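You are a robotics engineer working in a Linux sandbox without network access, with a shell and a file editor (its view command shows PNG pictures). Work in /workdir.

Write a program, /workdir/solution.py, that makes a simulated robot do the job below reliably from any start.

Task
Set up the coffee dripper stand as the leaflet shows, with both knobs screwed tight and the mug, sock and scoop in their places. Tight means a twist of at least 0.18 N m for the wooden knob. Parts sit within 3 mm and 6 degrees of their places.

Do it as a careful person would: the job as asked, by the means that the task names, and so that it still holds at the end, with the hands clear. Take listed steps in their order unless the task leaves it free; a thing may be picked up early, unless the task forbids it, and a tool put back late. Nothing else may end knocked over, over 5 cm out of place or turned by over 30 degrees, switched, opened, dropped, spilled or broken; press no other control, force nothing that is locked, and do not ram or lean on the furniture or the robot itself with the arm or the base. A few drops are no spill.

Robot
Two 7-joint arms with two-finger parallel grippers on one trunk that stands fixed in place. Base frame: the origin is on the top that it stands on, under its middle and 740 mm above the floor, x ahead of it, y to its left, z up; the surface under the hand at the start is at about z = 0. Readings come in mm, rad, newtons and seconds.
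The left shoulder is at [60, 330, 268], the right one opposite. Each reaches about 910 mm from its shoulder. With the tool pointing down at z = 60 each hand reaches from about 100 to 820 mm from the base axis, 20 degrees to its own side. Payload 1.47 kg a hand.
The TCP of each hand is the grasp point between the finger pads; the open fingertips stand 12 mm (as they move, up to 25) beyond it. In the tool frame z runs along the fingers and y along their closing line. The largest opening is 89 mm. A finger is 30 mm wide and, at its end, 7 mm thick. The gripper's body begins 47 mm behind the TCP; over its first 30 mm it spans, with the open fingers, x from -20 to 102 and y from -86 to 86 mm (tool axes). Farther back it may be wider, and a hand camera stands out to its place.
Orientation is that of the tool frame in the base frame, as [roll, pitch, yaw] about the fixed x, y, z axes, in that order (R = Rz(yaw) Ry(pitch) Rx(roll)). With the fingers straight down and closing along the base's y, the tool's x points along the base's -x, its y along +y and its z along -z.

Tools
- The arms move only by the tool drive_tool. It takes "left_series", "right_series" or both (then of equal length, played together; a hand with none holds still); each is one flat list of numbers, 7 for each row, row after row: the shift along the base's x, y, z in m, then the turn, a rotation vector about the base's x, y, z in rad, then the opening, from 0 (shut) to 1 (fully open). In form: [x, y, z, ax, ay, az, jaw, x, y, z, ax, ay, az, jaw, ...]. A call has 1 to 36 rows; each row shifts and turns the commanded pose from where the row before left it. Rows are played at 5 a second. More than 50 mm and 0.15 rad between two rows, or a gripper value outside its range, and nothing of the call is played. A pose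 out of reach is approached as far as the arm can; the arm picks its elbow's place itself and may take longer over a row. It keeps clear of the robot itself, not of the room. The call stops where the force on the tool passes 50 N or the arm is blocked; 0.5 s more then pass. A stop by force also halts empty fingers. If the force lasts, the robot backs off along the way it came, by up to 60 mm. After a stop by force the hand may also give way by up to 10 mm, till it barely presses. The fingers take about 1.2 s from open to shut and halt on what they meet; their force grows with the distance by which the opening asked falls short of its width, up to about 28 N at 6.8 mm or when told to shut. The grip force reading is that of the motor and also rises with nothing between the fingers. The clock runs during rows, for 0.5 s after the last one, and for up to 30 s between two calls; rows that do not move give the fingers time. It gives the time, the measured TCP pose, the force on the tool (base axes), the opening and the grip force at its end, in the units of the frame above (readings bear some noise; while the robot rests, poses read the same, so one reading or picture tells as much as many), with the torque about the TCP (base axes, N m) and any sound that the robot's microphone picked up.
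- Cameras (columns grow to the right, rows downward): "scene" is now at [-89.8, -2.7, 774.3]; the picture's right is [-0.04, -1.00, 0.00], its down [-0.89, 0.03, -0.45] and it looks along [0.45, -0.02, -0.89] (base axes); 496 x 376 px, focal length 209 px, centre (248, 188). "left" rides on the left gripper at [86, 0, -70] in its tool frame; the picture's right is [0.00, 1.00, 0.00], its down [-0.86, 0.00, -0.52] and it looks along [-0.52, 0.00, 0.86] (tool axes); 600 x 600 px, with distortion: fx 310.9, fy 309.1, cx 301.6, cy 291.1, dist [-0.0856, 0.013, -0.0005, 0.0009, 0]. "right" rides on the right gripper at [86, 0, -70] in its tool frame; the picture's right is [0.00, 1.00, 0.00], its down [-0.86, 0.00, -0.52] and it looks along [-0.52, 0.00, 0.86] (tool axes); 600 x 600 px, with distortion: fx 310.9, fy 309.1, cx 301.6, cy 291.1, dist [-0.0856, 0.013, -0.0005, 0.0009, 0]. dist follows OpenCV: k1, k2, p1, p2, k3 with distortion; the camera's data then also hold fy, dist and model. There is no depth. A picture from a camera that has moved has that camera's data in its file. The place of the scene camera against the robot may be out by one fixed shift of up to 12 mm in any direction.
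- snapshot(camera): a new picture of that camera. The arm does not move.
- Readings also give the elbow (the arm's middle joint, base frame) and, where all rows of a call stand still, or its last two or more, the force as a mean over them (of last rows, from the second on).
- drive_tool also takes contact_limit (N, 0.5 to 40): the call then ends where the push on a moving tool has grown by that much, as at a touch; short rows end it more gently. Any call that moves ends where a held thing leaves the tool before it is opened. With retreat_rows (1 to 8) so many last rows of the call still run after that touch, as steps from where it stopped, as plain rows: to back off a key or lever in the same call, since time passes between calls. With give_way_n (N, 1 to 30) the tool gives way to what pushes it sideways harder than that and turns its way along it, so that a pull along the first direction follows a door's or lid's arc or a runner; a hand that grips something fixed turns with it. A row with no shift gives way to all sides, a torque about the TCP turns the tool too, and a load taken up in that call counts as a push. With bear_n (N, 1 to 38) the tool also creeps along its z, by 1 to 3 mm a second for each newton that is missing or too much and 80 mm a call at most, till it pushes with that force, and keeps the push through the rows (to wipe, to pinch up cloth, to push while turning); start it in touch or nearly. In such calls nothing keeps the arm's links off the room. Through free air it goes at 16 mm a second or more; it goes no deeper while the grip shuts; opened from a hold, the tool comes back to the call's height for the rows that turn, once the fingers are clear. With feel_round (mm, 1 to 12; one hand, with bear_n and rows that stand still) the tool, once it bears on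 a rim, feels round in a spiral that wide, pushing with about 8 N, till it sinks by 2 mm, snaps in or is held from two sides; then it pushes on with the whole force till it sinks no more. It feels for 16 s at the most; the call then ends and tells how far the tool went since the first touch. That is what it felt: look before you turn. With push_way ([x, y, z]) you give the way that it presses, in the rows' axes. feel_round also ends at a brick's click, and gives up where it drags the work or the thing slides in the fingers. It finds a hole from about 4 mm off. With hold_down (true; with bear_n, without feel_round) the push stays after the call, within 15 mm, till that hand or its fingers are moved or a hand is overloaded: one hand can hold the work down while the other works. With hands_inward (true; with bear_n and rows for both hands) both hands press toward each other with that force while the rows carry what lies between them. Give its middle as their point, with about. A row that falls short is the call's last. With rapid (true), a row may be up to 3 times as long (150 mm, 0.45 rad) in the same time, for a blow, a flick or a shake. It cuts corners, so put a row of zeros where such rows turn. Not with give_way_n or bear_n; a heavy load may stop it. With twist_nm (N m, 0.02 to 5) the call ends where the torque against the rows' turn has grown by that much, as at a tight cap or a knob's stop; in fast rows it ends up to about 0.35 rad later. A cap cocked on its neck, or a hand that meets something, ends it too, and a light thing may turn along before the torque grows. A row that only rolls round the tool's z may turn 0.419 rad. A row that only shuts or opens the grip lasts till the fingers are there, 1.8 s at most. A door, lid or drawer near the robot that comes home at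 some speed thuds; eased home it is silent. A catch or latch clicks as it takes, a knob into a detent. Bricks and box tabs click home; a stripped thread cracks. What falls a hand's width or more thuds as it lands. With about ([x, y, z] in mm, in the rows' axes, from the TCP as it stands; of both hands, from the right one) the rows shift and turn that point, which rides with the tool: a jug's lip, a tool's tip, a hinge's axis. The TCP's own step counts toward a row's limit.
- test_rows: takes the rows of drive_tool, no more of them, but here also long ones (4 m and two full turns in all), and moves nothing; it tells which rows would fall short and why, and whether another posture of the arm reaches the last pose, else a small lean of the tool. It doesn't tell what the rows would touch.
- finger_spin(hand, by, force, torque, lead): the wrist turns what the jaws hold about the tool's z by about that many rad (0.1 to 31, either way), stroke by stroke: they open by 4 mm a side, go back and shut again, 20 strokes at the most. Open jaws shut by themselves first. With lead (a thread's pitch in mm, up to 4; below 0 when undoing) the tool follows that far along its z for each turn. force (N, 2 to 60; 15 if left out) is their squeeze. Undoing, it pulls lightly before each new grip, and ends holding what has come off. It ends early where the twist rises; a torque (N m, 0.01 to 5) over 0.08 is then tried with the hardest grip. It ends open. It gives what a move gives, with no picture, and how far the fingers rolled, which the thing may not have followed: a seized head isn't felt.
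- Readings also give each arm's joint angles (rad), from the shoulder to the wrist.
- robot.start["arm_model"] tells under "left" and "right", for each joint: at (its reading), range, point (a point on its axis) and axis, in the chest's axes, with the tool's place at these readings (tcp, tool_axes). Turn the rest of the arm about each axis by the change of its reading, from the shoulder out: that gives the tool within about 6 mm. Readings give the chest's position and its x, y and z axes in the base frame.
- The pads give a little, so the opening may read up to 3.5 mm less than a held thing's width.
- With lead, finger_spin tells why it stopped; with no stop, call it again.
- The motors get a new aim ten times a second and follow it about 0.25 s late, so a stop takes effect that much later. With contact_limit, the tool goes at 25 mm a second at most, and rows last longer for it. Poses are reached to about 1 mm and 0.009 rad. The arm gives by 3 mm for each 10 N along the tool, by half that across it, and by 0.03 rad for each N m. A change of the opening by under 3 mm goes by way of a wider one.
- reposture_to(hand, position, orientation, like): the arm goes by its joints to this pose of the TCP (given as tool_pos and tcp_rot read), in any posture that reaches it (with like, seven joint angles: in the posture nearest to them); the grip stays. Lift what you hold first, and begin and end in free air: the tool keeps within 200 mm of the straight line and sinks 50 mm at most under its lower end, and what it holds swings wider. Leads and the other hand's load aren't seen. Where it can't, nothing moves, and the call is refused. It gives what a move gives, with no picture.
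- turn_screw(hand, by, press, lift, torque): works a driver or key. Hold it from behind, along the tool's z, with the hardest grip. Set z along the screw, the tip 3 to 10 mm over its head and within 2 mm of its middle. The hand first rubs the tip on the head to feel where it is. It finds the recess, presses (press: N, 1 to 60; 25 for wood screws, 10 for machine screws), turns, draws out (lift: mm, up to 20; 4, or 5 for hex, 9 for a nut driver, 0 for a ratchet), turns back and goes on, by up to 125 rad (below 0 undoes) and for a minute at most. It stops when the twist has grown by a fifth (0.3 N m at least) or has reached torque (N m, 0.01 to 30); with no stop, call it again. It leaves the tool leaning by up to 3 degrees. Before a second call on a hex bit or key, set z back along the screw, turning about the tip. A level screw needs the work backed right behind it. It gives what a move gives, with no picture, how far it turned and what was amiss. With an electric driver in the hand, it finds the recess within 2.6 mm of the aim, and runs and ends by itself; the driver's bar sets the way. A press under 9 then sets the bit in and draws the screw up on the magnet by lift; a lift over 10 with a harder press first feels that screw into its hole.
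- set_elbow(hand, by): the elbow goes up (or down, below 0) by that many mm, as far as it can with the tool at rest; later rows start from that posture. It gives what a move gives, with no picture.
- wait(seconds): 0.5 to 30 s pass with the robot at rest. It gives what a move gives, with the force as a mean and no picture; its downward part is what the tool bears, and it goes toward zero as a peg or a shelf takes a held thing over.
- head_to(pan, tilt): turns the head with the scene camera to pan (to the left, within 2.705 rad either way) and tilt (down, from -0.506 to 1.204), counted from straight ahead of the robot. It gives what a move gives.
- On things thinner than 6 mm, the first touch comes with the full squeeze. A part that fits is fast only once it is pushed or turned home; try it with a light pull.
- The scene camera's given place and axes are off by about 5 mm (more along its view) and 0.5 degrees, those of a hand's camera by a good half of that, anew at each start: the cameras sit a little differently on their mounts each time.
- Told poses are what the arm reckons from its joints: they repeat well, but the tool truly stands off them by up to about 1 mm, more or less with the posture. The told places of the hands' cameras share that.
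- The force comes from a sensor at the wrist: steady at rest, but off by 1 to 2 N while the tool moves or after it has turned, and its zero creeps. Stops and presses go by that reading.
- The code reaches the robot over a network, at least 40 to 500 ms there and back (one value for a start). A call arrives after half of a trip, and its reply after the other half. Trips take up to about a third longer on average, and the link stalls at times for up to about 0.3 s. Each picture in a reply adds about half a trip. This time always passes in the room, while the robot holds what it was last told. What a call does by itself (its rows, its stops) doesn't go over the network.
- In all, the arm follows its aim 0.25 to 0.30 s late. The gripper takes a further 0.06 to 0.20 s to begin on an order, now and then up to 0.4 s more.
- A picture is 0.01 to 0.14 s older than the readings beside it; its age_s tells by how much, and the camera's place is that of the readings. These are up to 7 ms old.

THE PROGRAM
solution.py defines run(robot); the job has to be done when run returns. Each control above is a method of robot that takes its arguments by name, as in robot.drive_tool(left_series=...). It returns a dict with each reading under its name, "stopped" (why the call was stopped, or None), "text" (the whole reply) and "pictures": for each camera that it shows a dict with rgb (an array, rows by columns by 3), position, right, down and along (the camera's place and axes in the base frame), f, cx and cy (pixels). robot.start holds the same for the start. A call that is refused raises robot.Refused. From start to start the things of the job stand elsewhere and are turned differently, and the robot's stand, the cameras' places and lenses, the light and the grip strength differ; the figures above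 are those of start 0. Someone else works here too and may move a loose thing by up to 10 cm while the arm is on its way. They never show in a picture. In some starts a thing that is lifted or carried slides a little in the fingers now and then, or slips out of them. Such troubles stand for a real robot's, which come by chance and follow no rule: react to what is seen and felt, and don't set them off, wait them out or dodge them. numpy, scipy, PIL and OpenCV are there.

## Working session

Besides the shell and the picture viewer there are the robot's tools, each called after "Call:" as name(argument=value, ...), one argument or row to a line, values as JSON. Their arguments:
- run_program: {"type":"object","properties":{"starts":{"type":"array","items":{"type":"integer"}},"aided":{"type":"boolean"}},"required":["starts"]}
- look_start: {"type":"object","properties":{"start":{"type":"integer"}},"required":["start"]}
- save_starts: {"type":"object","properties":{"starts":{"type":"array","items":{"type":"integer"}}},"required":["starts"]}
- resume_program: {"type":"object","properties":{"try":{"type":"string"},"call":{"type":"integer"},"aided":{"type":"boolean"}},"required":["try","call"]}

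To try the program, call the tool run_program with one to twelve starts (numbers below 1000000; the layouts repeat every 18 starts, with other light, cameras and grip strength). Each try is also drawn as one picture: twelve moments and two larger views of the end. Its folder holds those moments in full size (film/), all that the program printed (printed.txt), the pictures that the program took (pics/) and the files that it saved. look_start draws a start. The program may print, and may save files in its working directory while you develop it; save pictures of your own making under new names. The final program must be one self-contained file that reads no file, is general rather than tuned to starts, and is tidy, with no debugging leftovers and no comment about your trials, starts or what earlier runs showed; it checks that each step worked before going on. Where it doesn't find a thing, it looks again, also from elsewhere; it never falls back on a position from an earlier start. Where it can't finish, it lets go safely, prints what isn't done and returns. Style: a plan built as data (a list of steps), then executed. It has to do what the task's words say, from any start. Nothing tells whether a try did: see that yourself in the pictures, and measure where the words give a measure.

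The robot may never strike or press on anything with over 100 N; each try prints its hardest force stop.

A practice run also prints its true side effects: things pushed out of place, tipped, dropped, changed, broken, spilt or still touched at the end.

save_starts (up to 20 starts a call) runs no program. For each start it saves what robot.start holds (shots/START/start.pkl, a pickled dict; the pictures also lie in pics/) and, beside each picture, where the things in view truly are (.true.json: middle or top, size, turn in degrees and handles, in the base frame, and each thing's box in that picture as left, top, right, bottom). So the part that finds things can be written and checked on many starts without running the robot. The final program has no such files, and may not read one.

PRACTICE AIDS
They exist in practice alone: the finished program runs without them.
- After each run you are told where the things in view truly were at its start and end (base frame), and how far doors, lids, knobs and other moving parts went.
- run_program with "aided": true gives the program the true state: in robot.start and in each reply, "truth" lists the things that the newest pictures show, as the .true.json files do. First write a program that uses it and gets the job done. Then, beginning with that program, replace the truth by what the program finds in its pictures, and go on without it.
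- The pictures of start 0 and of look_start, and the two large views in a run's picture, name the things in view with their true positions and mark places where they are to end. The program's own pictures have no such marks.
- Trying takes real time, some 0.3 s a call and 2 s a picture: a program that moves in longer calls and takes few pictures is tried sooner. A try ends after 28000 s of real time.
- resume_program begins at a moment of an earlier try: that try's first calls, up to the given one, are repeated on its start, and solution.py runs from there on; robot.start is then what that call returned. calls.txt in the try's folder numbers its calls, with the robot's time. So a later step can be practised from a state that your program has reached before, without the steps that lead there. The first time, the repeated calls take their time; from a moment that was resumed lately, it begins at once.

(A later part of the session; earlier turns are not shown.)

```bash
cd /workdir; cat src/66_eyes.py src/70_planner.py
```

```text
# ---------------------------------------------------------------------------------------------------------- looking

HEAD_PANS, HEAD_TILT = (-1.1, -2.2, 1.1, 2.2, 0.0), 1.2
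TALLEST_LOOSE_THING = 115.0
SURVEY_TARGETS = [(x, y, 0) for y in (-150, 170) for x in (-360, 0, 360)]
FROM_HIGH_ABOVE = [(elevation, distance) for distance in (450, 380, 520) for elevation in (80, 65, 50)]
FROM_ABOVE = [(elevation, distance) for distance in (240, 300, 380) for elevation in (75, 60, 45)]
FROM_THE_SIDE = [(elevation, distance) for distance in (220, 280, 350) for elevation in (25, 38, 12, 52)]

FROM_AFAR = [(elevation, distance) for distance in (380, 450, 320) for elevation in (30, 42, 20)]
SLIDES = [shift(x, 0, z) @ turn(1, angle) for x in (0, 14, -14) for z in (0, 12) for angle in (0, 12, -12)][1:]


def viewing_pose(target, azimuth, elevation, distance, roll):
    """The tool pose from which the hand's camera sees a target a little above the fingers."""
    facing = shift(*target) @ turn(2, azimuth) @ turn(1, 90 - elevation) @ shift(z=distance) @ turn(0, 180)
    return facing @ turn(2, roll) @ turn(0, -15) @ inverse(CAMERA_IN_TOOL)


def hidden_share(world, hand, eye, points, sought):
    """The share of some points that the other arm, the trunk or things other than those sought hide from an eye."""
    rays, balls = points - eye, world.arm_balls(OTHER[hand])
    along = np.clip((balls[:, :3] - eye) @ rays.T / (rays ** 2).sum(1), 0, 1)
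    hidden = (norm(eye + along[..., None] * rays - balls[:, None, :3], axis=2) < balls[:, 3:] + 2).any(0)
    for solid in TRUNK + COLUMNS:
        enter, leave = solid.crossing(eye, rays)
        hidden |= (enter < leave) & (leave > 0) & (enter < 1)
    for thing in world.located():
        near = norm(np.cross(thing.centre - eye, unit(rays)), axis=1).min() < thing.shape.radius
        if near and thing not in sought:
            hidden |= thing.shape.first_hit(apply(inverse(thing.pose), eye), rays @ thing.pose[:3, :3]) < 0.99
    return hidden.mean()


def viewpoints(world, hand, points, stances, sought=(), earlier=()):
    """A few (cost, hand, posture) from which a hand sees some points.

    stances lists (elevation, distance) in order of preference. The line of sight should differ from the earlier ones.
    """
    target, mover = points.mean(0), Mover(world, hand, world.opening[hand], slack=TRAVEL_SLACK + 4)
    poses, costs = [], []
    for (rank, (elevation, distance)), azimuth in itertools.product(enumerate(stances), range(0, 360, 20)):
        sight = direction(azimuth, elevation)
        rolled = np.array([viewing_pose(target, azimuth, elevation, distance, roll) for roll in range(0, 360, 45)])
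        reach = norm(rolled[:, :3, 3] - 240 * rolled[:, :3, 2] - SHOULDER[hand], axis=1)
        rolled = rolled[(reach > 270) & (reach < 680)]
        rolled = rolled[mover.hand_room(rolled) >= 0] if len(rolled) else rolled
        if len(rolled):
            sameness = max([abs(sight @ unit(view.eye - target)) for view in earlier], default=0)
            cost = 0.12 * rank + 8 * max(sameness - 0.55, 0)
            cost += 6 * hidden_share(world, hand, target + distance * sight, points, sought)
            poses += list(rolled)
            costs += [cost] * len(rolled)
    effort = [np.dot(gap(world.tool[hand], pose), (1 / 900, 1 / 200)) + 0.5 * max(pose[2, 2] + 0.3, 0)
              + 0.4 * max(unit(SHOULDER[hand] - pose[:3, 3]) @ pose[:3, 2], 0) for pose in poses]
    found = []
    for index in np.argsort(np.add(costs, effort))[:150]:
        joints, strain = mover.ranked_postures(poses[index])
        if len(joints):
            found.append((costs[index] + 0.6 * strain[0], hand, joints[0]))
        if len(found) >= 12:
            break
    return found


def landmarks_of(thing):
    return apply(thing.pose, thing.shape.dots[:24])


def looseness(thing):
    return LYING_LOOSELY if thing.shape in (SOCK, SCOOP) or 3 < tilt_of(thing.pose) < 87 else LYING_FLAT


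class Eyes:
    """Takes pictures and keeps the world's record of the things up to date."""

    def __init__(self, body):
        self.body, self.world = body, body.world
        self.mounts = {camera: np.zeros(6) for camera in ("scene", *HANDS)}

    def picture(self, camera):
        reply = self.body.call("snapshot", camera=camera)
        return View(camera, reply["pictures"][camera], self.world, self.mounts[camera])

    def look(self, points, stances, sought=(), earlier=(), hands=HANDS):
        """Takes a picture of some points with whichever free hand gets the better view."""
        return self.picture(self.body.travel([option for hand in hands if not self.world.load_of(hand)
                                              for option in viewpoints(self.world, hand, points, stances, sought, earlier)]))

    def look_round(self, points, stances, sought, count, hands=HANDS):
        """Pictures of some points from different sides, as many of `count` as the arms can take."""
        views = []
        with suppress(Blocked):
            for _ in range(count):
                views.append(self.look(points, stances, sought, views, hands))
        return views

    def find_room(self):
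        """Finds the table and the leaflet, which stands with its back to the wall."""
        world, leaflet, views = self.world, self.world["leaflet"], []
        for pan in HEAD_PANS:
            self.body.call("head_to", pan=pan, tilt=HEAD_TILT)
            views.append(self.picture("scene"))
        world.table = find_table(views)
        views += [self.picture(hand) for hand in HANDS]
        evidence = SheetEvidence(world, views, leaflet)
        for _, pose in evidence.best_poses(LEAFLET.starts):
            leaflet.pose = pose if evidence.judge(pose)[0] > 0.2 else None
        if world.table[:3, 1] @ (-X if leaflet.pose is None else leaflet.pose[:3, 1]) < 0:
            world.table = world.table @ turn(2, 180)
        return views[-2:]

    def search(self, thing, views, rests, first=0):
        """Looks for a thing in the views from `first` on, and checks it in all of them; tells whether it was found."""
        evidence = Evidence(self.world, views, thing)
        found = evidence.best_poses(rests, first)
        poses = [pose for score, pose in found if score > 0.6 * found[0][0] and evidence.judge(pose)[0] > 0.25]
        if poses:
            self.world.put(thing, poses[0])
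            if not self.measure_loose(thing, views, poses).confirms:
                self.world.forget(thing)
        return thing.pose is not None

    def measure_loose(self, thing, views, poses):
        """Fits a thing that lies by itself, from each of some poses and from their lookalikes."""
        poses = [pose @ change for pose in poses for change in [np.eye(4), *thing.shape.lookalikes]]
        return best_fit(self.world, views, thing, {thing: looseness(thing)}, poses)

    def measure_on_stand(self, thing, views, poses=None):
        """Fits a thing that is held over the stand or sits on it, together with the stand's frame."""
        spreads = {**dict.fromkeys(self.world.frame(), STANDING_FAST), thing: HELD if thing.holder else SEATED}
        searches = (WIDE_SEARCH,) if poses else (NARROW_SEARCH, WIDE_SEARCH)
        return best_fit(self.world, views, thing, spreads, poses or [thing.pose], searches)

    def survey(self, views, things, fallen=False):
        """Looks over the table, front first, until some things are found or every part of it was seen twice."""
        world, targets, searched = self.world, apply(self.world.table, SURVEY_TARGETS), 0
        world.floor = TALLEST_LOOSE_THING * (len(things) > 1)
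        try:
            for count, target in enumerate([*targets, *targets]):
                with suppress(Blocked):
                    views.append(self.look(target + ring(150, 0, count=8), FROM_HIGH_ABOVE,
                                           earlier=views[-len(targets):][:1] if count >= len(targets) else ()))
                if count >= 2:
                    if all([self.search(thing, views, thing.shape.lies if fallen else thing.shape.starts, searched)
                            for thing in things if thing.pose is None]):
                        return
                    searched = len(views)
        finally:
            world.floor = 0.0

    def calibrate(self):
        """Learns how the hands' cameras sit on their mounts, from views of the base; tells whether that worked."""
        base, views = self.world["base"], []
        if base.pose is None:
            self.find_anywhere(base)
        for hand, stances in itertools.product(HANDS, (FROM_ABOVE, FROM_ABOVE[::-1], FROM_ABOVE)):
            with suppress(Blocked):
                views.append(self.look(landmarks_of(base), stances, [base], views[-2:], [hand]))
        if not self.measure_loose(base, views, [base.pose]).confirms:
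            self.find_again(base, views[-1:])
            raise Trouble("the base was not where it had been seen")
        seen = [thing for thing in self.world.located()
                if norm(thing.centre - base.centre) < 300 and thing.shape is not LEAFLET]
        return fit(self.world, views, {thing: looseness(thing) for thing in seen}, calibrate=True)[base].confirms

    def find_again(self, thing, views=()):
        """Looks for a thing that is not where it was: in the views at hand, round its last place, then everywhere."""
        around, views = np.r_[thing.centre[:2], 0] + ring(130, 0, count=8), list(views)
        self.world.last_seen.update(self.world.poses())
        self.world.forget(thing)
        if views and self.search(thing, views, thing.shape.lies):
            return
        for _ in range(2):
            with suppress(Blocked):
                views.append(self.look(around, FROM_HIGH_ABOVE, earlier=views))
                if self.search(thing, views, thing.shape.lies, len(views) - 1):
                    return
        self.find_anywhere(thing)

    def find_anywhere(self, thing):
        self.survey([], [thing], fallen=True)
        if thing.pose is None:
            raise Lost(f"the {thing.name} is nowhere to be seen")

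    def gone_near(self, thing, views):
        """The loose things near a thing that the views show to be no longer where they were."""
        return [other for other in self.world.located() if other is not thing and other.seat is None and not other.holder
                and other.shape is not LEAFLET and norm(other.centre - thing.centre) < 220 and self.is_gone(other, views)]

    def is_still_at(self, thing, pose, hand, tolerance):
        """Measures a thing anew with a hand's camera; says no if it has moved by more than so many mm or degrees."""
        views = [self.picture(hand)]
        support = (best_fit(self.world, views, thing, {thing: looseness(thing)}, [pose]) if thing.seat is None
                   else self.measure_on_stand(thing, views))
        return not support.denies and max(gap(thing.pose, pose)) < tolerance

    def confirm(self, thing, views):
        """Measures a loose thing in fresh views; finds it and its neighbours again, and says no, if they were moved."""
        gone = self.gone_near(thing, views)
        there = self.measure_loose(thing, views, [thing.pose]).confirms
        if not there:
            self.find_again(thing, views)
        for other in gone:
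            with suppress(Lost):
                self.find_again(other, views)
        return there and not gone

    def is_gone(self, thing, views):
        share, seen = Evidence(self.world, views, thing).judge(thing.pose)
        return seen > 0.6 and share < -0.1

    def inspect(self, thing):
        """Takes a close look at a loose thing, wherever it is by now."""
        if thing.pose is None:
            self.find_anywhere(thing)
        views = []
        for _ in range(3):
            views = [self.look(landmarks_of(thing), FROM_ABOVE, [thing], views)]
            if self.confirm(thing, views):
                return True
        raise Trouble(f"the {thing.name} cannot be made out")

    def measure_frame(self, views):
        """Fits the base and what stands on it; if it is not there any more, it is found again."""
        base = self.world["base"]
        support = best_fit(self.world, views, base, dict.fromkeys(self.world.frame(), STANDING_FAST), [base.pose])
        if support.denies and support.count > 120:
            self.find_again(base, views)
            raise Trouble("the base has moved")

    def sees_load(self, thing):
        """Measures a held thing against the stand from where the cameras are; says no if either is not there."""
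        views = [self.picture(hand) for hand in HANDS]
        return not self.measure_on_stand(thing, views).denies and not self.is_gone(self.world["base"], views)

    def measure_load(self, thing, point):
        """Measures a held thing against the stand near the point where they are to meet; tells whether that worked."""
        world, hand = self.world, thing.holder
        nearest = sorted(apply(thing.pose, thing.shape.dots[:60]), key=lambda dot: norm(dot - point))
        views = self.look_round(np.r_[point + ring(14, 2, count=6), nearest[:12:2]], FROM_THE_SIDE, [thing], 2)
        views.append(self.picture(hand))
        self.measure_frame(views)
        support = self.measure_on_stand(thing, views)
        if support.share < 0.6:
            support = self.measure_on_stand(thing, views, [thing.pose] + [
                world.tool[hand] @ slide @ thing.in_tool for slide in SLIDES])
        return not support.denies


# ------------------------------------------------------------------------------------- choosing how to carry a thing

APPROACH = 55.0
LIFTS = (25.0, 45.0, 70.0, 100.0, 130.0, 170.0)
LEG_COST, USUAL_STRAIN, SHUNNED = 3.0, 1.0, 3.0


@dataclass(eq=False)
class Place:
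    """A pose in which a thing can be left, and how far it has to rise from there to be free of everything."""
    pose: np.ndarray
    final: bool = False
    cost: float = 0.0
    lift: float = None


@dataclass
class Stance:
    """An arm's postures at a place: drawn back along its fingers, at the grasp, and with the thing lifted."""
    strain: float
    backed: np.ndarray
    gripping: np.ndarray
    lifted: np.ndarray


@dataclass
class Leg:
    """One carry of a thing, by one hand in one grasp, with the cost of the whole way that it begins."""
    hand: str
    grasp: Grasp
    start: Place
    end: Place
    cost: float


class Planner:
    """Finds the fewest and easiest carries that bring a thing to one of its goals, by way of other places if need be.

    A key is a hand with a grasp. `shunned` lists (hand, tool pose) where something went wrong before.
    """

    def __init__(self, world, thing, shunned=()):
        self.world, self.thing, self.shunned, self.movers = world, thing, shunned, {}
        self.grasps = [grasp for grasp in thing.shape.grasps if self.suits(grasp)]
        if thing.holder:
            width = world.opening[thing.holder]
            self.grasps.insert(0, Grasp(inverse(thing.in_tool), width, min(width + 18, FULL_OPENING)))
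        self.keys = list(itertools.product(HANDS, self.grasps))
        self.key_costs = np.array([LEG_COST + grasp.cost for _, grasp in self.keys])

    def suits(self, grasp):
        """Whether the open hand gets round the thing itself."""
        balls = np.r_[finger_balls(grasp.opening), palm_balls(grasp.opening)]
        points = np.array([apply(grasp.pose @ shift(z=-back), balls[:, :3]) for back in (0, 12, 24)])
        return (self.thing.shape.distance(points) - balls[:, 3]).min() > 1

    def mover(self, hand, opening):
        if (hand, opening) not in self.movers:
            self.movers[hand, opening] = Mover(self.world, hand, opening, self.thing, seating=True, alone=True)
        return self.movers[hand, opening]

    def free_lift(self, pose):
        balls = self.thing.shape.balls
        room = self.mover("left", 0).room(np.array([apply(raised(pose, lift), balls[:, :3]) for lift in LIFTS]), balls[:, 3])
        return next((lift for lift, left in zip(LIFTS, room) if left > 8), LIFTS[1])

    def guesses(self, place):
        """For each key at a place: what it costs the hand to get in there, and a guess at the arm's strain."""
        if place.lift is None:
            place.lift = self.free_lift(place.pose)
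        tools, openings = np.array([place.pose @ grasp.pose for grasp in self.grasps]), np.array([g.opening for g in self.grasps])
        cost = np.zeros(len(tools))
        for opening in set(openings):
            rows, mover = openings == opening, self.mover("left", opening)
            room = np.min([mover.hand_room(poses) for poses in (
                tools[rows], tools[rows] @ shift(z=-APPROACH / 2), tools[rows] @ shift(z=-APPROACH),
                raised(tools[rows], place.lift / 2), raised(tools[rows], place.lift))], axis=0)
            cost[rows] = np.where(room >= 0, 0.8 * (mover.hand_room(raised(tools[rows], 6)) < 5), np.inf)
        costs = {hand: cost + place.cost for hand in HANDS}
        for hand, tool in self.shunned:
            costs[hand] += SHUNNED * (norm(tools[:, :3] - tool[:3], axis=1) @ (100, 0, 100, 1) < 45)
        reach = np.array([norm(tools[:, :3, 3] - 247 * tools[:, :3, 2] - SHOULDER[hand], axis=1) for hand in HANDS])
        strain = np.where((reach > 120) & (reach < 715), USUAL_STRAIN + ((reach - 470) / 300) ** 2, np.inf)
        return np.ravel(list(costs.values())), strain.ravel()

    def stances(self, hand, grasp, place):
        """The ways in which an arm can work at a place, the most comfortable first."""
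        tool, mover = place.pose @ grasp.pose, self.mover(hand, grasp.opening)
        candidates, strains = mover.ranked_postures(tool)
        for joints, strain in list(zip(candidates, strains))[:30:6]:
            ways = [follow(hand, joints, [end]) for end in (tool @ shift(z=-APPROACH), raised(tool, place.lift))]
            if all(way is not None and limit_margin(way).min() > 0.1 and np.abs(np.diff(way, axis=0)).max() < 0.17
                   and mover.arm_room(way).min() >= 0 for way in ways):
                ends = np.array([ways[0][-1], ways[1][-1]])
                cramped = np.maximum(12 - mover.arm_room(ends), 0).sum() / 12 + 4 * max(0.3 - limit_margin(ends).min(), 0)
                yield Stance(strain + cramped, ends[0], joints, ends[1])

    def first_leg(self, places):
        """The first carry of the best way from where the thing is to a final one of the places, or None."""
        places = [Place(self.thing.pose), *places]
        (squeezes, strains), checked = np.swapaxes([self.guesses(place) for place in places], 0, 1), set()
        if self.thing.holder:
            squeezes[0] = 0
            strains[0] = [0 if hand == self.thing.holder and grasp is self.grasps[0] else np.inf for hand, grasp in self.keys]
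            checked = {(0, key) for key in range(len(self.keys))}
        for _ in range(1500):
            cost, legs = cheapest_legs(squeezes + strains, self.key_costs, [place.final for place in places])
            if legs is None:
                break
            unchecked = [(row, key) for start, key, end in legs for row in (start, end) if (row, key) not in checked]
            if not unchecked:
                start, key, end = legs[0]
                return Leg(*self.keys[key], places[start], places[end], cost)
            row, key = unchecked[0]
            strains[row, key] = next((stance.strain for stance in self.stances(*self.keys[key], places[row])), np.inf)
            checked.add((row, key))
        return None

    def free_swing(self, hand, grasp, place, joints, most):
        """How far a hand can turn the thing in a place about its own axis, and the postures on the way."""
        return self.mover(hand, grasp.opening).free_swing(joints, place.pose[:3, 3], most)

    def turning_key(self, angle):
        """The key that turns the thing, where it is, furthest toward an angle with the least strain."""
        place, options = Place(self.thing.pose, lift=LIFTS[0]), []
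        squeezes, strains = self.guesses(place)
        for key in np.argsort(squeezes + strains + self.key_costs):
            hand, grasp = self.keys[key]
            if grasp.for_turning and np.isfinite(squeezes[key] + strains[key]) and len(options) < 60:
                for stance in itertools.islice(self.stances(hand, grasp, place), 1):
                    arc = self.free_swing(hand, grasp, place, stance.gripping, angle)[0]
                    if arc:
                        options.append((squeezes[key] + stance.strain + self.key_costs[key] + 2 * angle / arc, key))
        if not options:
            raise Trouble(f"no hand can get at the {self.thing.name} to turn it")
        return self.keys[min(options)[1]]

    def resting_places(self, final=False):
        """For each way in which the thing can lie and face, the two best free spots of the table."""
        world, shape, places = self.world, self.thing.shape, []
        spots = np.array([(x, y, 0.0) for x in range(-100, 700, 40) for y in range(-450, 600, 40)])
        spots = spots[world.inside_table(spots) > 60]
        awkward = np.max([np.abs(norm(spots - SHOULDER[hand], axis=1) - 560) for hand in HANDS], axis=0)
        for rest, yaw in itertools.product(shape.rests, range(0, 360, 45)):
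            pose = turn(2, yaw) @ shift(*-apply(rest, shape.centre)[:2]) @ rest
            points = spots[:, None] + apply(pose, shape.balls[:, :3])
            room = np.minimum(self.mover("left", 0).room(points, shape.balls[:, 3] + 20, floor=False) + 20,
                              world.inside_table(points).min(1) - 40)
            merit = np.where(room > 18, room - awkward / 8, -np.inf)
            for _ in range(2):
                if np.isfinite(merit.max()):
                    places.append(Place(shift(*spots[merit.argmax()]) @ pose, final))
                    merit[norm(spots - spots[merit.argmax()], axis=1) < 130] = -np.inf
        return places


def cheapest_legs(costs, key_costs, finals, most=3):
    """The cost and the list of (start row, key, end row) of the cheapest way from row 0 to a final row of the costs."""
    totals = np.r_[0.0, np.full(len(costs) - 1, np.inf)]
    ways, best = [[] for _ in costs], (np.inf, None)
    for _ in range(most):
        picked = totals[:, None] + costs
        starts, placed = picked.argmin(0), picked.min(0) + key_costs + costs
        totals, keys = placed.min(1), placed.argmin(1)
        totals[0] = np.inf
        ways = [ways[starts[key]] + [(starts[key], key, row)] for row, key in enumerate(keys)]
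        best = min([best] + [(totals[row], ways[row]) for row in np.flatnonzero(finals)], key=lambda entry: entry[0])
    return best
```

```bash
cd /workdir; cat src/80_work.py
```

```text
# ---------------------------------------------------------------------------------------------------------- the job

@dataclass(eq=False)
class Step:
    """One step of the leaflet. Steps of the same stage may be taken in either order.

    seat is the part's pose in the base's frame, and depth how far it goes into or over its supports. When it is lowered
    it has to touch down between the heights in `lands`. It is then pressed home with `press` N, or screwed down to a
    `twist` of so many N m. If it has a front, it may be put in up to `askew` degrees off and be turned in its seat.
    """
    stage: int
    title: str
    part: str
    seat: np.ndarray
    depth: float
    supports: tuple = ()
    lands: tuple = (-3.5, 2.3)
    press: float = 0.0
    twist: float = 0.0
    askew: int = 0


POST_FOOT = BASE_HEIGHT - TENON
TOP_LEVEL = POST_FOOT + SHOULDER_HEIGHT + TOP_HEIGHT
STUD_LEFT = STUD_TIP - SHOULDER_HEIGHT - TOP_HEIGHT

PLAN = [
    Step(1, "mug into the recess", "mug", shift(0, POST_Y, 18) @ turn(2, 241), 4, askew=60),
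    Step(2, "left post into its socket", "post A", shift(-POST_X, POST_Y, POST_FOOT), TENON, press=15),
    Step(2, "right post into its socket", "post B", shift(POST_X, POST_Y, POST_FOOT), TENON, press=15),
    Step(3, "top over the studs", "top", shift(0, POST_Y, TOP_LEVEL - TOP_HEIGHT), STUD_LEFT + TOP_HEIGHT,
         supports=("post A", "post B")),
    Step(4, "left knob screwed tight", "knob A", shift(-POST_X, POST_Y, TOP_LEVEL), STUD_LEFT, supports=("post A",),
         lands=(3.5, 7.0), twist=0.18),
    Step(4, "right knob screwed tight", "knob B", shift(POST_X, POST_Y, TOP_LEVEL), STUD_LEFT, supports=("post B",),
         lands=(3.5, 7.0), twist=0.18),
    Step(5, "sock into the top", "sock", shift(0, POST_Y, TOP_LEVEL), 80, supports=("top",), askew=45),
    Step(6, "scoop into its hole", "scoop", shift(*SCOOP_HOLE, 4), 18, askew=180),
]
SEATS = {step.part: step.seat for step in PLAN}

ATTEMPTS = 14
TOUCH = 4.0
NUDGES = [(0, 0), (1.1, 0), (-1.1, 0), (0, 1.1), (0, -1.1)]
FACING_TOLERANCE = 3.0
PITCH, FULL_STROKE, SNUG = 1.0, -200.0, 0.1
QUICK, STEADY, GENTLE = 20.0, 8.0, 1.7


class Hands:
    """Takes hold of things, puts them down and turns them. Keeps a list of tool poses at which that went wrong."""

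    def __init__(self, body, eyes):
        self.body, self.eyes, self.world = body, eyes, body.world
        self.shunned = []

    def planner(self, thing):
        return Planner(self.world, thing, self.shunned)

    @contextmanager
    def trying(self, hand, tool):
        try:
            yield
        except Trouble:
            self.shunned.append((hand, tool))
            raise

    def take_stance(self, thing, hand, grasp, place, sweep=0.0):
        """Brings a hand before a place, or over it if it is loaded, with the other arm clear of all that follows."""
        planner = self.planner(thing)
        place.lift = planner.free_lift(place.pose) if thing.seat is None else LIFTS[0]
        if not thing.holder:
            self.body.set_opening(hand, min(self.body.jaw[hand] * FULL_OPENING, grasp.opening))
        for stance in itertools.islice(planner.stances(hand, grasp, place), 3):
            needed = [stance.backed, stance.lifted, *planner.free_swing(hand, grasp, place, stance.gripping, sweep)[1]]
            with suppress(Blocked):
                self.body.reach(hand, stance.lifted if thing.holder else stance.backed, needed)
                self.world.booked[hand] = needed
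                return
        raise Blocked(f"the {hand} arm cannot get there with the {thing.name}")

    def approach(self, thing, hand, grasp, sweep=0.0):
        """Brings the open fingers round a thing, and makes sure on the way that it is still there."""
        body, planned = self.body, thing.pose
        with self.trying(hand, planned @ grasp.pose):
            self.take_stance(thing, hand, grasp, Place(planned), sweep)
        body.set_opening(hand, grasp.opening)
        if not self.eyes.is_still_at(thing, planned, hand, 8):
            raise Trouble(f"the {thing.name} is not where it was")
        planned, tool = thing.pose, thing.pose @ grasp.pose
        body.glide(hand, tool @ shift(z=-40))
        body.settle(hand, tool @ shift(z=-40), 0.5)
        if body.glide(hand, tool, contact_limit=TOUCH):
            body.glide(hand, self.world.tool[hand] @ shift(z=-1.5))
        if not self.eyes.is_still_at(thing, planned, hand, 5):
            body.glide(hand, tool @ shift(z=-APPROACH), step=10)
            raise Trouble(f"the {thing.name} is not where it was")
        if gap(self.world.tool[hand], tool)[0] > 4.5:
            self.shunned.append((hand, tool))
            body.glide(hand, tool @ shift(z=-APPROACH), step=10)
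            raise Trouble(f"the fingers met something on their way to the {thing.name}")

    def grip(self, thing, hand, grasp):
        self.body.set_opening(hand, 0)
        if abs(self.world.opening[hand] - grasp.width) > 4.5:
            self.shunned.append((hand, self.world.tool[hand]))
            self.let_go(hand, grasp)
            raise Trouble(f"the fingers did not close on the {thing.name} as they should")

    def let_go(self, hand, grasp):
        load = self.world.load_of(hand)
        if load:
            load.holder = None
        self.body.set_opening(hand, grasp.opening)
        self.body.glide(hand, self.world.tool[hand] @ shift(z=-APPROACH), step=10)
        self.world.booked[hand] = []

    def pick(self, thing, leg):
        self.approach(thing, leg.hand, leg.grasp)
        self.grip(thing, leg.hand, leg.grasp)
        tool = self.world.tool[leg.hand]
        in_tool = inverse(tool) @ thing.pose
        thing.holder, thing.in_tool = leg.hand, shift(y=-apply(in_tool, leg.grasp.pose[:3, 3])[1]) @ in_tool
        self.body.glide(leg.hand, raised(tool, leg.start.lift), step=10)

    def bring_over(self, thing, leg, sweep=0.0):
        self.take_stance(thing, leg.hand, replace(leg.grasp, pose=inverse(thing.in_tool)), leg.end, sweep)

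    def set_down(self, thing, leg):
        """Lays a held thing on a free spot of the table."""
        tool = leg.end.pose @ inverse(thing.in_tool)
        with self.trying(leg.hand, tool):
            self.bring_over(thing, leg)
        self.body.glide(leg.hand, raised(tool, -15), step=4, contact_limit=TOUCH)
        thing.pose = leg.end.pose
        self.let_go(leg.hand, leg.grasp)

    def put_away(self, thing):
        """Gets a thing out of the hand: onto a free spot if there is a way to one, or else straight down."""
        hand, planner = thing.holder, self.planner(thing)
        leg = planner.first_leg(planner.resting_places(final=True))
        with suppress(Trouble):
            if leg:
                self.set_down(thing, leg)
        if thing.holder:
            lowest = apply(thing.pose, thing.shape.corners)[:, 2].min()
            self.body.glide(hand, raised(self.world.tool[hand], -lowest - 5), step=4, contact_limit=TOUCH)
            self.let_go(hand, planner.grasps[0])

    def lower(self, step, hand, tool):
        """Lowers a held part until it touches, trying a little to each side if it stands on a rim; says if it is in."""
        body = self.body
        for nudge in NUDGES:
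            start = shift(*nudge, step.depth + 4) @ tool
            body.glide(hand, start)
            body.settle(hand, start)
            touched = body.glide(hand, raised(start, -step.depth - 8), step=4, contact_limit=TOUCH)
            if touched and step.press and self.world.tool[hand][2, 3] - tool[2, 3] < step.depth - 5:
                body.play(hand, [np.zeros(6)] * 6, bear_n=step.press, push_way=[0, 0, -1])
                return True
            height = self.world.tool[hand][2, 3] - tool[2, 3]
            if not touched or height < step.lands[1]:
                return touched and height > step.lands[0]
            body.glide(hand, start, step=8)
        return False

    def free_arc(self, thing, hand, grasp, most):
        mover = Mover(self.world, hand, grasp.opening, thing, seating=True)
        return mover.free_swing(self.world.joints[hand], thing.pose[:3, 3], most)[0]

    def turn_in_seat(self, thing, angle):
        """Turns a seated part about its own axis, toward an angle, as far as one stroke gets."""
        hand, grasp = self.planner(thing).turning_key(angle)
        self.approach(thing, hand, grasp, angle)
        self.grip(thing, hand, grasp)
        before = self.world.tool[hand]
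        self.body.swing(hand, thing.pose[:3, 3], self.free_arc(thing, hand, grasp, angle), STEADY, twist_nm=0.3)
        self.world.put(thing, thing.pose @ turn(2, np.degrees(difference(before, self.world.tool[hand])[5])))
        self.let_go(hand, grasp)

    def screw_down(self, step, thing):
        """Turns a knob stroke by stroke until it is snug, then tightens it to well over the twist that is asked."""
        body, world, snug = self.body, self.world, 0
        hand, grasp = self.planner(thing).turning_key(FULL_STROKE)
        self.approach(thing, hand, grasp, FULL_STROKE)

        def stroke(work):
            """Grips, does some turning, lets loose and goes back; gives what the work gave."""
            arc, start = self.free_arc(thing, hand, grasp, FULL_STROKE), heading(world.tool[hand][:3, 0])
            if arc > -45:
                self.let_go(hand, grasp)
                raise Trouble(f"the {hand} arm has no room to turn the {thing.name}")
            self.grip(thing, hand, grasp)
            outcome = work(arc)
            turned = wrap(heading(world.tool[hand][:3, 0]) - start - arc / 2) + arc / 2
            body.set_opening(hand, grasp.opening)
            world.put(thing, raised(thing.pose, max(PITCH * turned / 360, -way_left())))
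            body.roll(hand, -turned, QUICK)
            body.settle(hand, thing.pose @ grasp.pose, 0.5)
            return outcome

        def way_left():
            return thing.seat[2, 3] - step.seat[2, 3]

        def run_down(arc):
            return body.roll(hand, arc, QUICK if way_left() > 2.5 else STEADY, twist_nm=SNUG)

        def tighten(arc):
            twist = step.twist + max(0.14 - 0.02 * snug, 0.04)
            return all(body.roll(hand, max(arc / 3, -30), GENTLE, twist_nm=twist) for _ in range(3))

        for _ in range(40):
            if stroke(run_down):
                snug += 1
                if stroke(tighten):
                    self.let_go(hand, grasp)
                    return
        self.let_go(hand, grasp)
        raise Trouble(f"the {thing.name} does not get tight")


class Worker:
    """Carries out the steps of the plan and keeps count of those that are done."""

    def __init__(self, robot):
        self.world = World()
        self.body = Body(robot, self.world)
        self.eyes = Eyes(self.body)
        self.hands = Hands(self.body, self.eyes)
        self.done, self.tight = set(), set()

    def persist(self, title, action):
        """Repeats an action, whatever went wrong in it, until it says that nothing is left to do."""
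        for _ in range(ATTEMPTS):
            self.world.booked = {hand: [] for hand in HANDS}
            try:
                if action():
                    return
            except Lost:
                raise
            except Trouble as trouble:
                print(f"{title}: {trouble}; trying again")
        raise Trouble(f"{title}: out of attempts")

    def get_bearings(self):
        self.eyes.survey(self.eyes.find_room(), [thing for thing in self.world.things if thing.shape is not LEAFLET])
        self.persist("measuring the base", self.eyes.calibrate)

    def goal(self, step):
        """Where the part belongs: its seat on the base, following its supports as they truly stand."""
        base = self.world["base"].pose
        if not step.supports:
            return base @ step.seat
        if any(self.world[name].seat is None for name in step.supports):
            raise Lost(f"what is to carry the {step.part} is no longer in its place")
        due = np.array([(*SEATS[name][:2, 3], TOP_LEVEL) for name in step.supports])
        true = np.array([apply(self.world[name].seat @ inverse(SEATS[name]), point) for name, point in zip(step.supports, due)])
        return base @ shift(*(true - due).mean(0)[:2]) @ step.seat @ turn(2, heading(true[-1] - true[0]))

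    def misfit(self, step):
        """How a part stands off its goal: sideways and upward in mm, tilted and turned in degrees."""
        off = inverse(self.goal(step)) @ self.world[step.part].pose
        return norm(off[:2, 3]), off[2, 3], tilt_of(off), heading(off[:3, 0])

    def sits(self, step):
        sideways, upward, tilt, _ = self.misfit(step)
        return sideways < 3 and upward < step.lands[1] + 0.7 and tilt < 5

    def next_leg(self, step, thing):
        """The first carry on the best way of a thing to the seat of a step, or None."""
        goal, planner = self.goal(step), self.hands.planner(thing)
        twins = [turn(2, yaw) for yaw in range(0, 360, 30)] if thing.shape.spins else thing.shape.twins
        places = [Place(goal @ twin, final=True) for twin in twins]
        places += [Place(goal @ turn(2, yaw), True, LEG_COST + abs(yaw) / 60)
                   for yaw in range(-step.askew, step.askew + 1, 15) if yaw]
        leg = planner.first_leg(places)
        if leg is None or leg.cost > 3.5 * LEG_COST:
            leg = planner.first_leg(places + planner.resting_places())
        return leg

    def easiest_order(self, steps):
        """Orders the steps of a stage, and shares out its like parts, so that the arms have the least trouble."""
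        parts, options = [self.world[step.part] for step in steps], []
        if len(steps) < 2 or any(part.seat is not None for part in parts):
            return steps
        for part in parts:
            self.persist(f"looking at the {part.name}", lambda: self.eyes.inspect(part))
        poses = [part.pose for part in parts]
        for order, shares in itertools.product(itertools.permutations(steps), itertools.permutations(parts)):
            cost = 0.0
            for step, part in zip(order, shares):
                leg = self.next_leg(step, part)
                cost += leg.cost if leg else 100
                part.pose = self.goal(step)
            options.append((cost, order, shares))
            for part, pose in zip(parts, poses):
                part.pose = pose
        _, order, shares = min(options, key=lambda option: option[0])
        for step, part in zip(order, shares):
            part.name = step.part
        return order

    def carry_out(self, step):
        if step not in self.done:
            self.persist(step.title, lambda: self.advance(step))

    def advance(self, step):
        """Does the next thing that a step needs, and tells whether the step is done by that."""
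        thing = self.world[step.part]
        if thing.seat is None:
            self.carry(step, thing)
        elif step.twist and thing not in self.tight:
            self.hands.screw_down(step, thing)
            self.tight.add(thing)
        elif step.askew and abs(self.misfit(step)[3]) > FACING_TOLERANCE:
            self.hands.turn_in_seat(thing, -self.misfit(step)[3])
        if thing.seat is not None:
            self.check(step, [self.eyes.picture(hand) for hand in HANDS])
        return step in self.done

    def carry(self, step, thing):
        if not thing.holder:
            self.eyes.inspect(thing)
        leg = self.next_leg(step, thing)
        if leg is None:
            if thing.holder:
                self.hands.put_away(thing)
            raise Trouble(f"no way was found to carry the {thing.name}")
        if not thing.holder:
            self.hands.pick(thing, leg)
        if leg.end.final:
            self.fit_in(step, thing, leg)
        else:
            self.hands.set_down(thing, leg)

    def fit_in(self, step, thing, leg):
        """Measures a held part over its seat and puts it in; it is let go only once it is felt and seen to sit."""
        world, body, eyes, hands, hand = self.world, self.body, self.eyes, self.hands, leg.hand
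        twin, first_turn = inverse(self.goal(step)) @ leg.end.pose, -60.0 * bool(step.twist)
        with hands.trying(hand, leg.end.pose @ inverse(thing.in_tool)):
            hands.bring_over(thing, leg, first_turn)
            if not eyes.measure_load(thing, apply(self.goal(step), (0, 0, step.depth * (thing.shape is not SOCK)))):
                raise Trouble(f"the {thing.name} cannot be made out in the hand")
        tool = self.goal(step) @ twin @ inverse(thing.in_tool)
        distance, angle = gap(world.tool[hand], raised(tool, leg.end.lift))
        if distance > 8 or angle > 6:
            raise Trouble(f"the {thing.name} has shifted in the fingers")
        body.glide(hand, raised(tool, leg.end.lift))
        with hands.trying(hand, tool):
            if not (hands.lower(step, hand, tool) and eyes.sees_load(thing) and self.sits(step)):
                body.glide(hand, raised(world.tool[hand], tool[2, 3] + leg.end.lift - world.tool[hand][2, 3]), step=8)
                raise Trouble(f"the {thing.name} did not go in")
        if first_turn:
            arc = hands.free_arc(thing, hand, leg.grasp, first_turn)
            body.swing(hand, thing.pose[:3, 3], arc, STEADY, sink=0.8, twist_nm=SNUG)
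        thing.seat = inverse(world["base"].pose) @ thing.pose
        hands.let_go(hand, leg.grasp)

    def check(self, step, views):
        """Judges a seated part by some views, and by closer ones if there is any doubt, and records the verdict."""
        world, eyes, thing = self.world, self.eyes, self.world[step.part]
        self.done.discard(step)
        eyes.measure_frame(views)
        support = eyes.measure_on_stand(thing, views)
        if not (support.confirms and self.sits(step)) or thing in self.tight and self.misfit(step)[1] > 2:
            views = eyes.look_round(landmarks_of(thing), FROM_THE_SIDE, [thing], 2)
            eyes.measure_frame(views)
            turns = (0, 25, -25) if step.askew else (0,)
            support = eyes.measure_on_stand(thing, views, [thing.pose @ turn(2, yaw) for yaw in turns])
        if support.denies and eyes.is_gone(thing, views):
            self.tight.discard(thing)
            eyes.find_again(thing, views)
            raise Trouble(f"the {thing.name} did not stay in its place")
        if support.confirms and not self.sits(step) and not step.twist:
            thing.seat = None
            raise Trouble(f"the {thing.name} does not sit well")
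        _, upward, _, yaw = self.misfit(step)
        world.put(thing, self.goal(step) @ shift(z=max(upward, 0) * bool(step.twist)) @ turn(2, yaw))
        if upward > 2:
            self.tight.discard(thing)
        if (thing in self.tight or not step.twist) and (abs(yaw) <= FACING_TOLERANCE or not step.askew):
            self.done.add(step)

    def review(self):
        """Looks the whole stand over from several sides; tells whether every step still holds."""
        parts = [self.world[step.part] for step in PLAN]
        views = self.eyes.look_round(np.concatenate([landmarks_of(part)[:4] for part in parts]), FROM_AFAR, parts, 3)
        for step in PLAN:
            try:
                self.check(step, views)
            except Trouble as trouble:
                print(f"{step.title}: {trouble}")
        return len(self.done) == len(PLAN)

    def stand_back(self):
        """Puts down whatever is held and draws both arms away from the stand."""
        self.world.booked = {hand: [] for hand in HANDS}
        for thing in self.world.things:
            with suppress(Trouble):
                if thing.holder:
                    self.hands.put_away(thing)
        base = self.world["base"]
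        for hand in HANDS if base.pose is not None else ():
            with suppress(Trouble):
                self.body.park(hand, lambda joints: -min(norm(tool_pose(hand, joints)[:2, 3] - base.centre[:2]), 350) / 100)


def run(robot):
    worker = Worker(robot)
    try:
        worker.get_bearings()
        for _ in range(3):
            for _, steps in itertools.groupby(PLAN, key=lambda step: step.stage):
                for step in worker.easiest_order(list(steps)):
                    worker.carry_out(step)
            if worker.review():
                break
    except Trouble as trouble:
        print(f"Giving up: {trouble}")
    finally:
        worker.stand_back()
    undone = [step.title for step in PLAN if step not in worker.done]
    print("Not done: " + "; ".join(undone) if undone else "The dripper stand is set up.")
```

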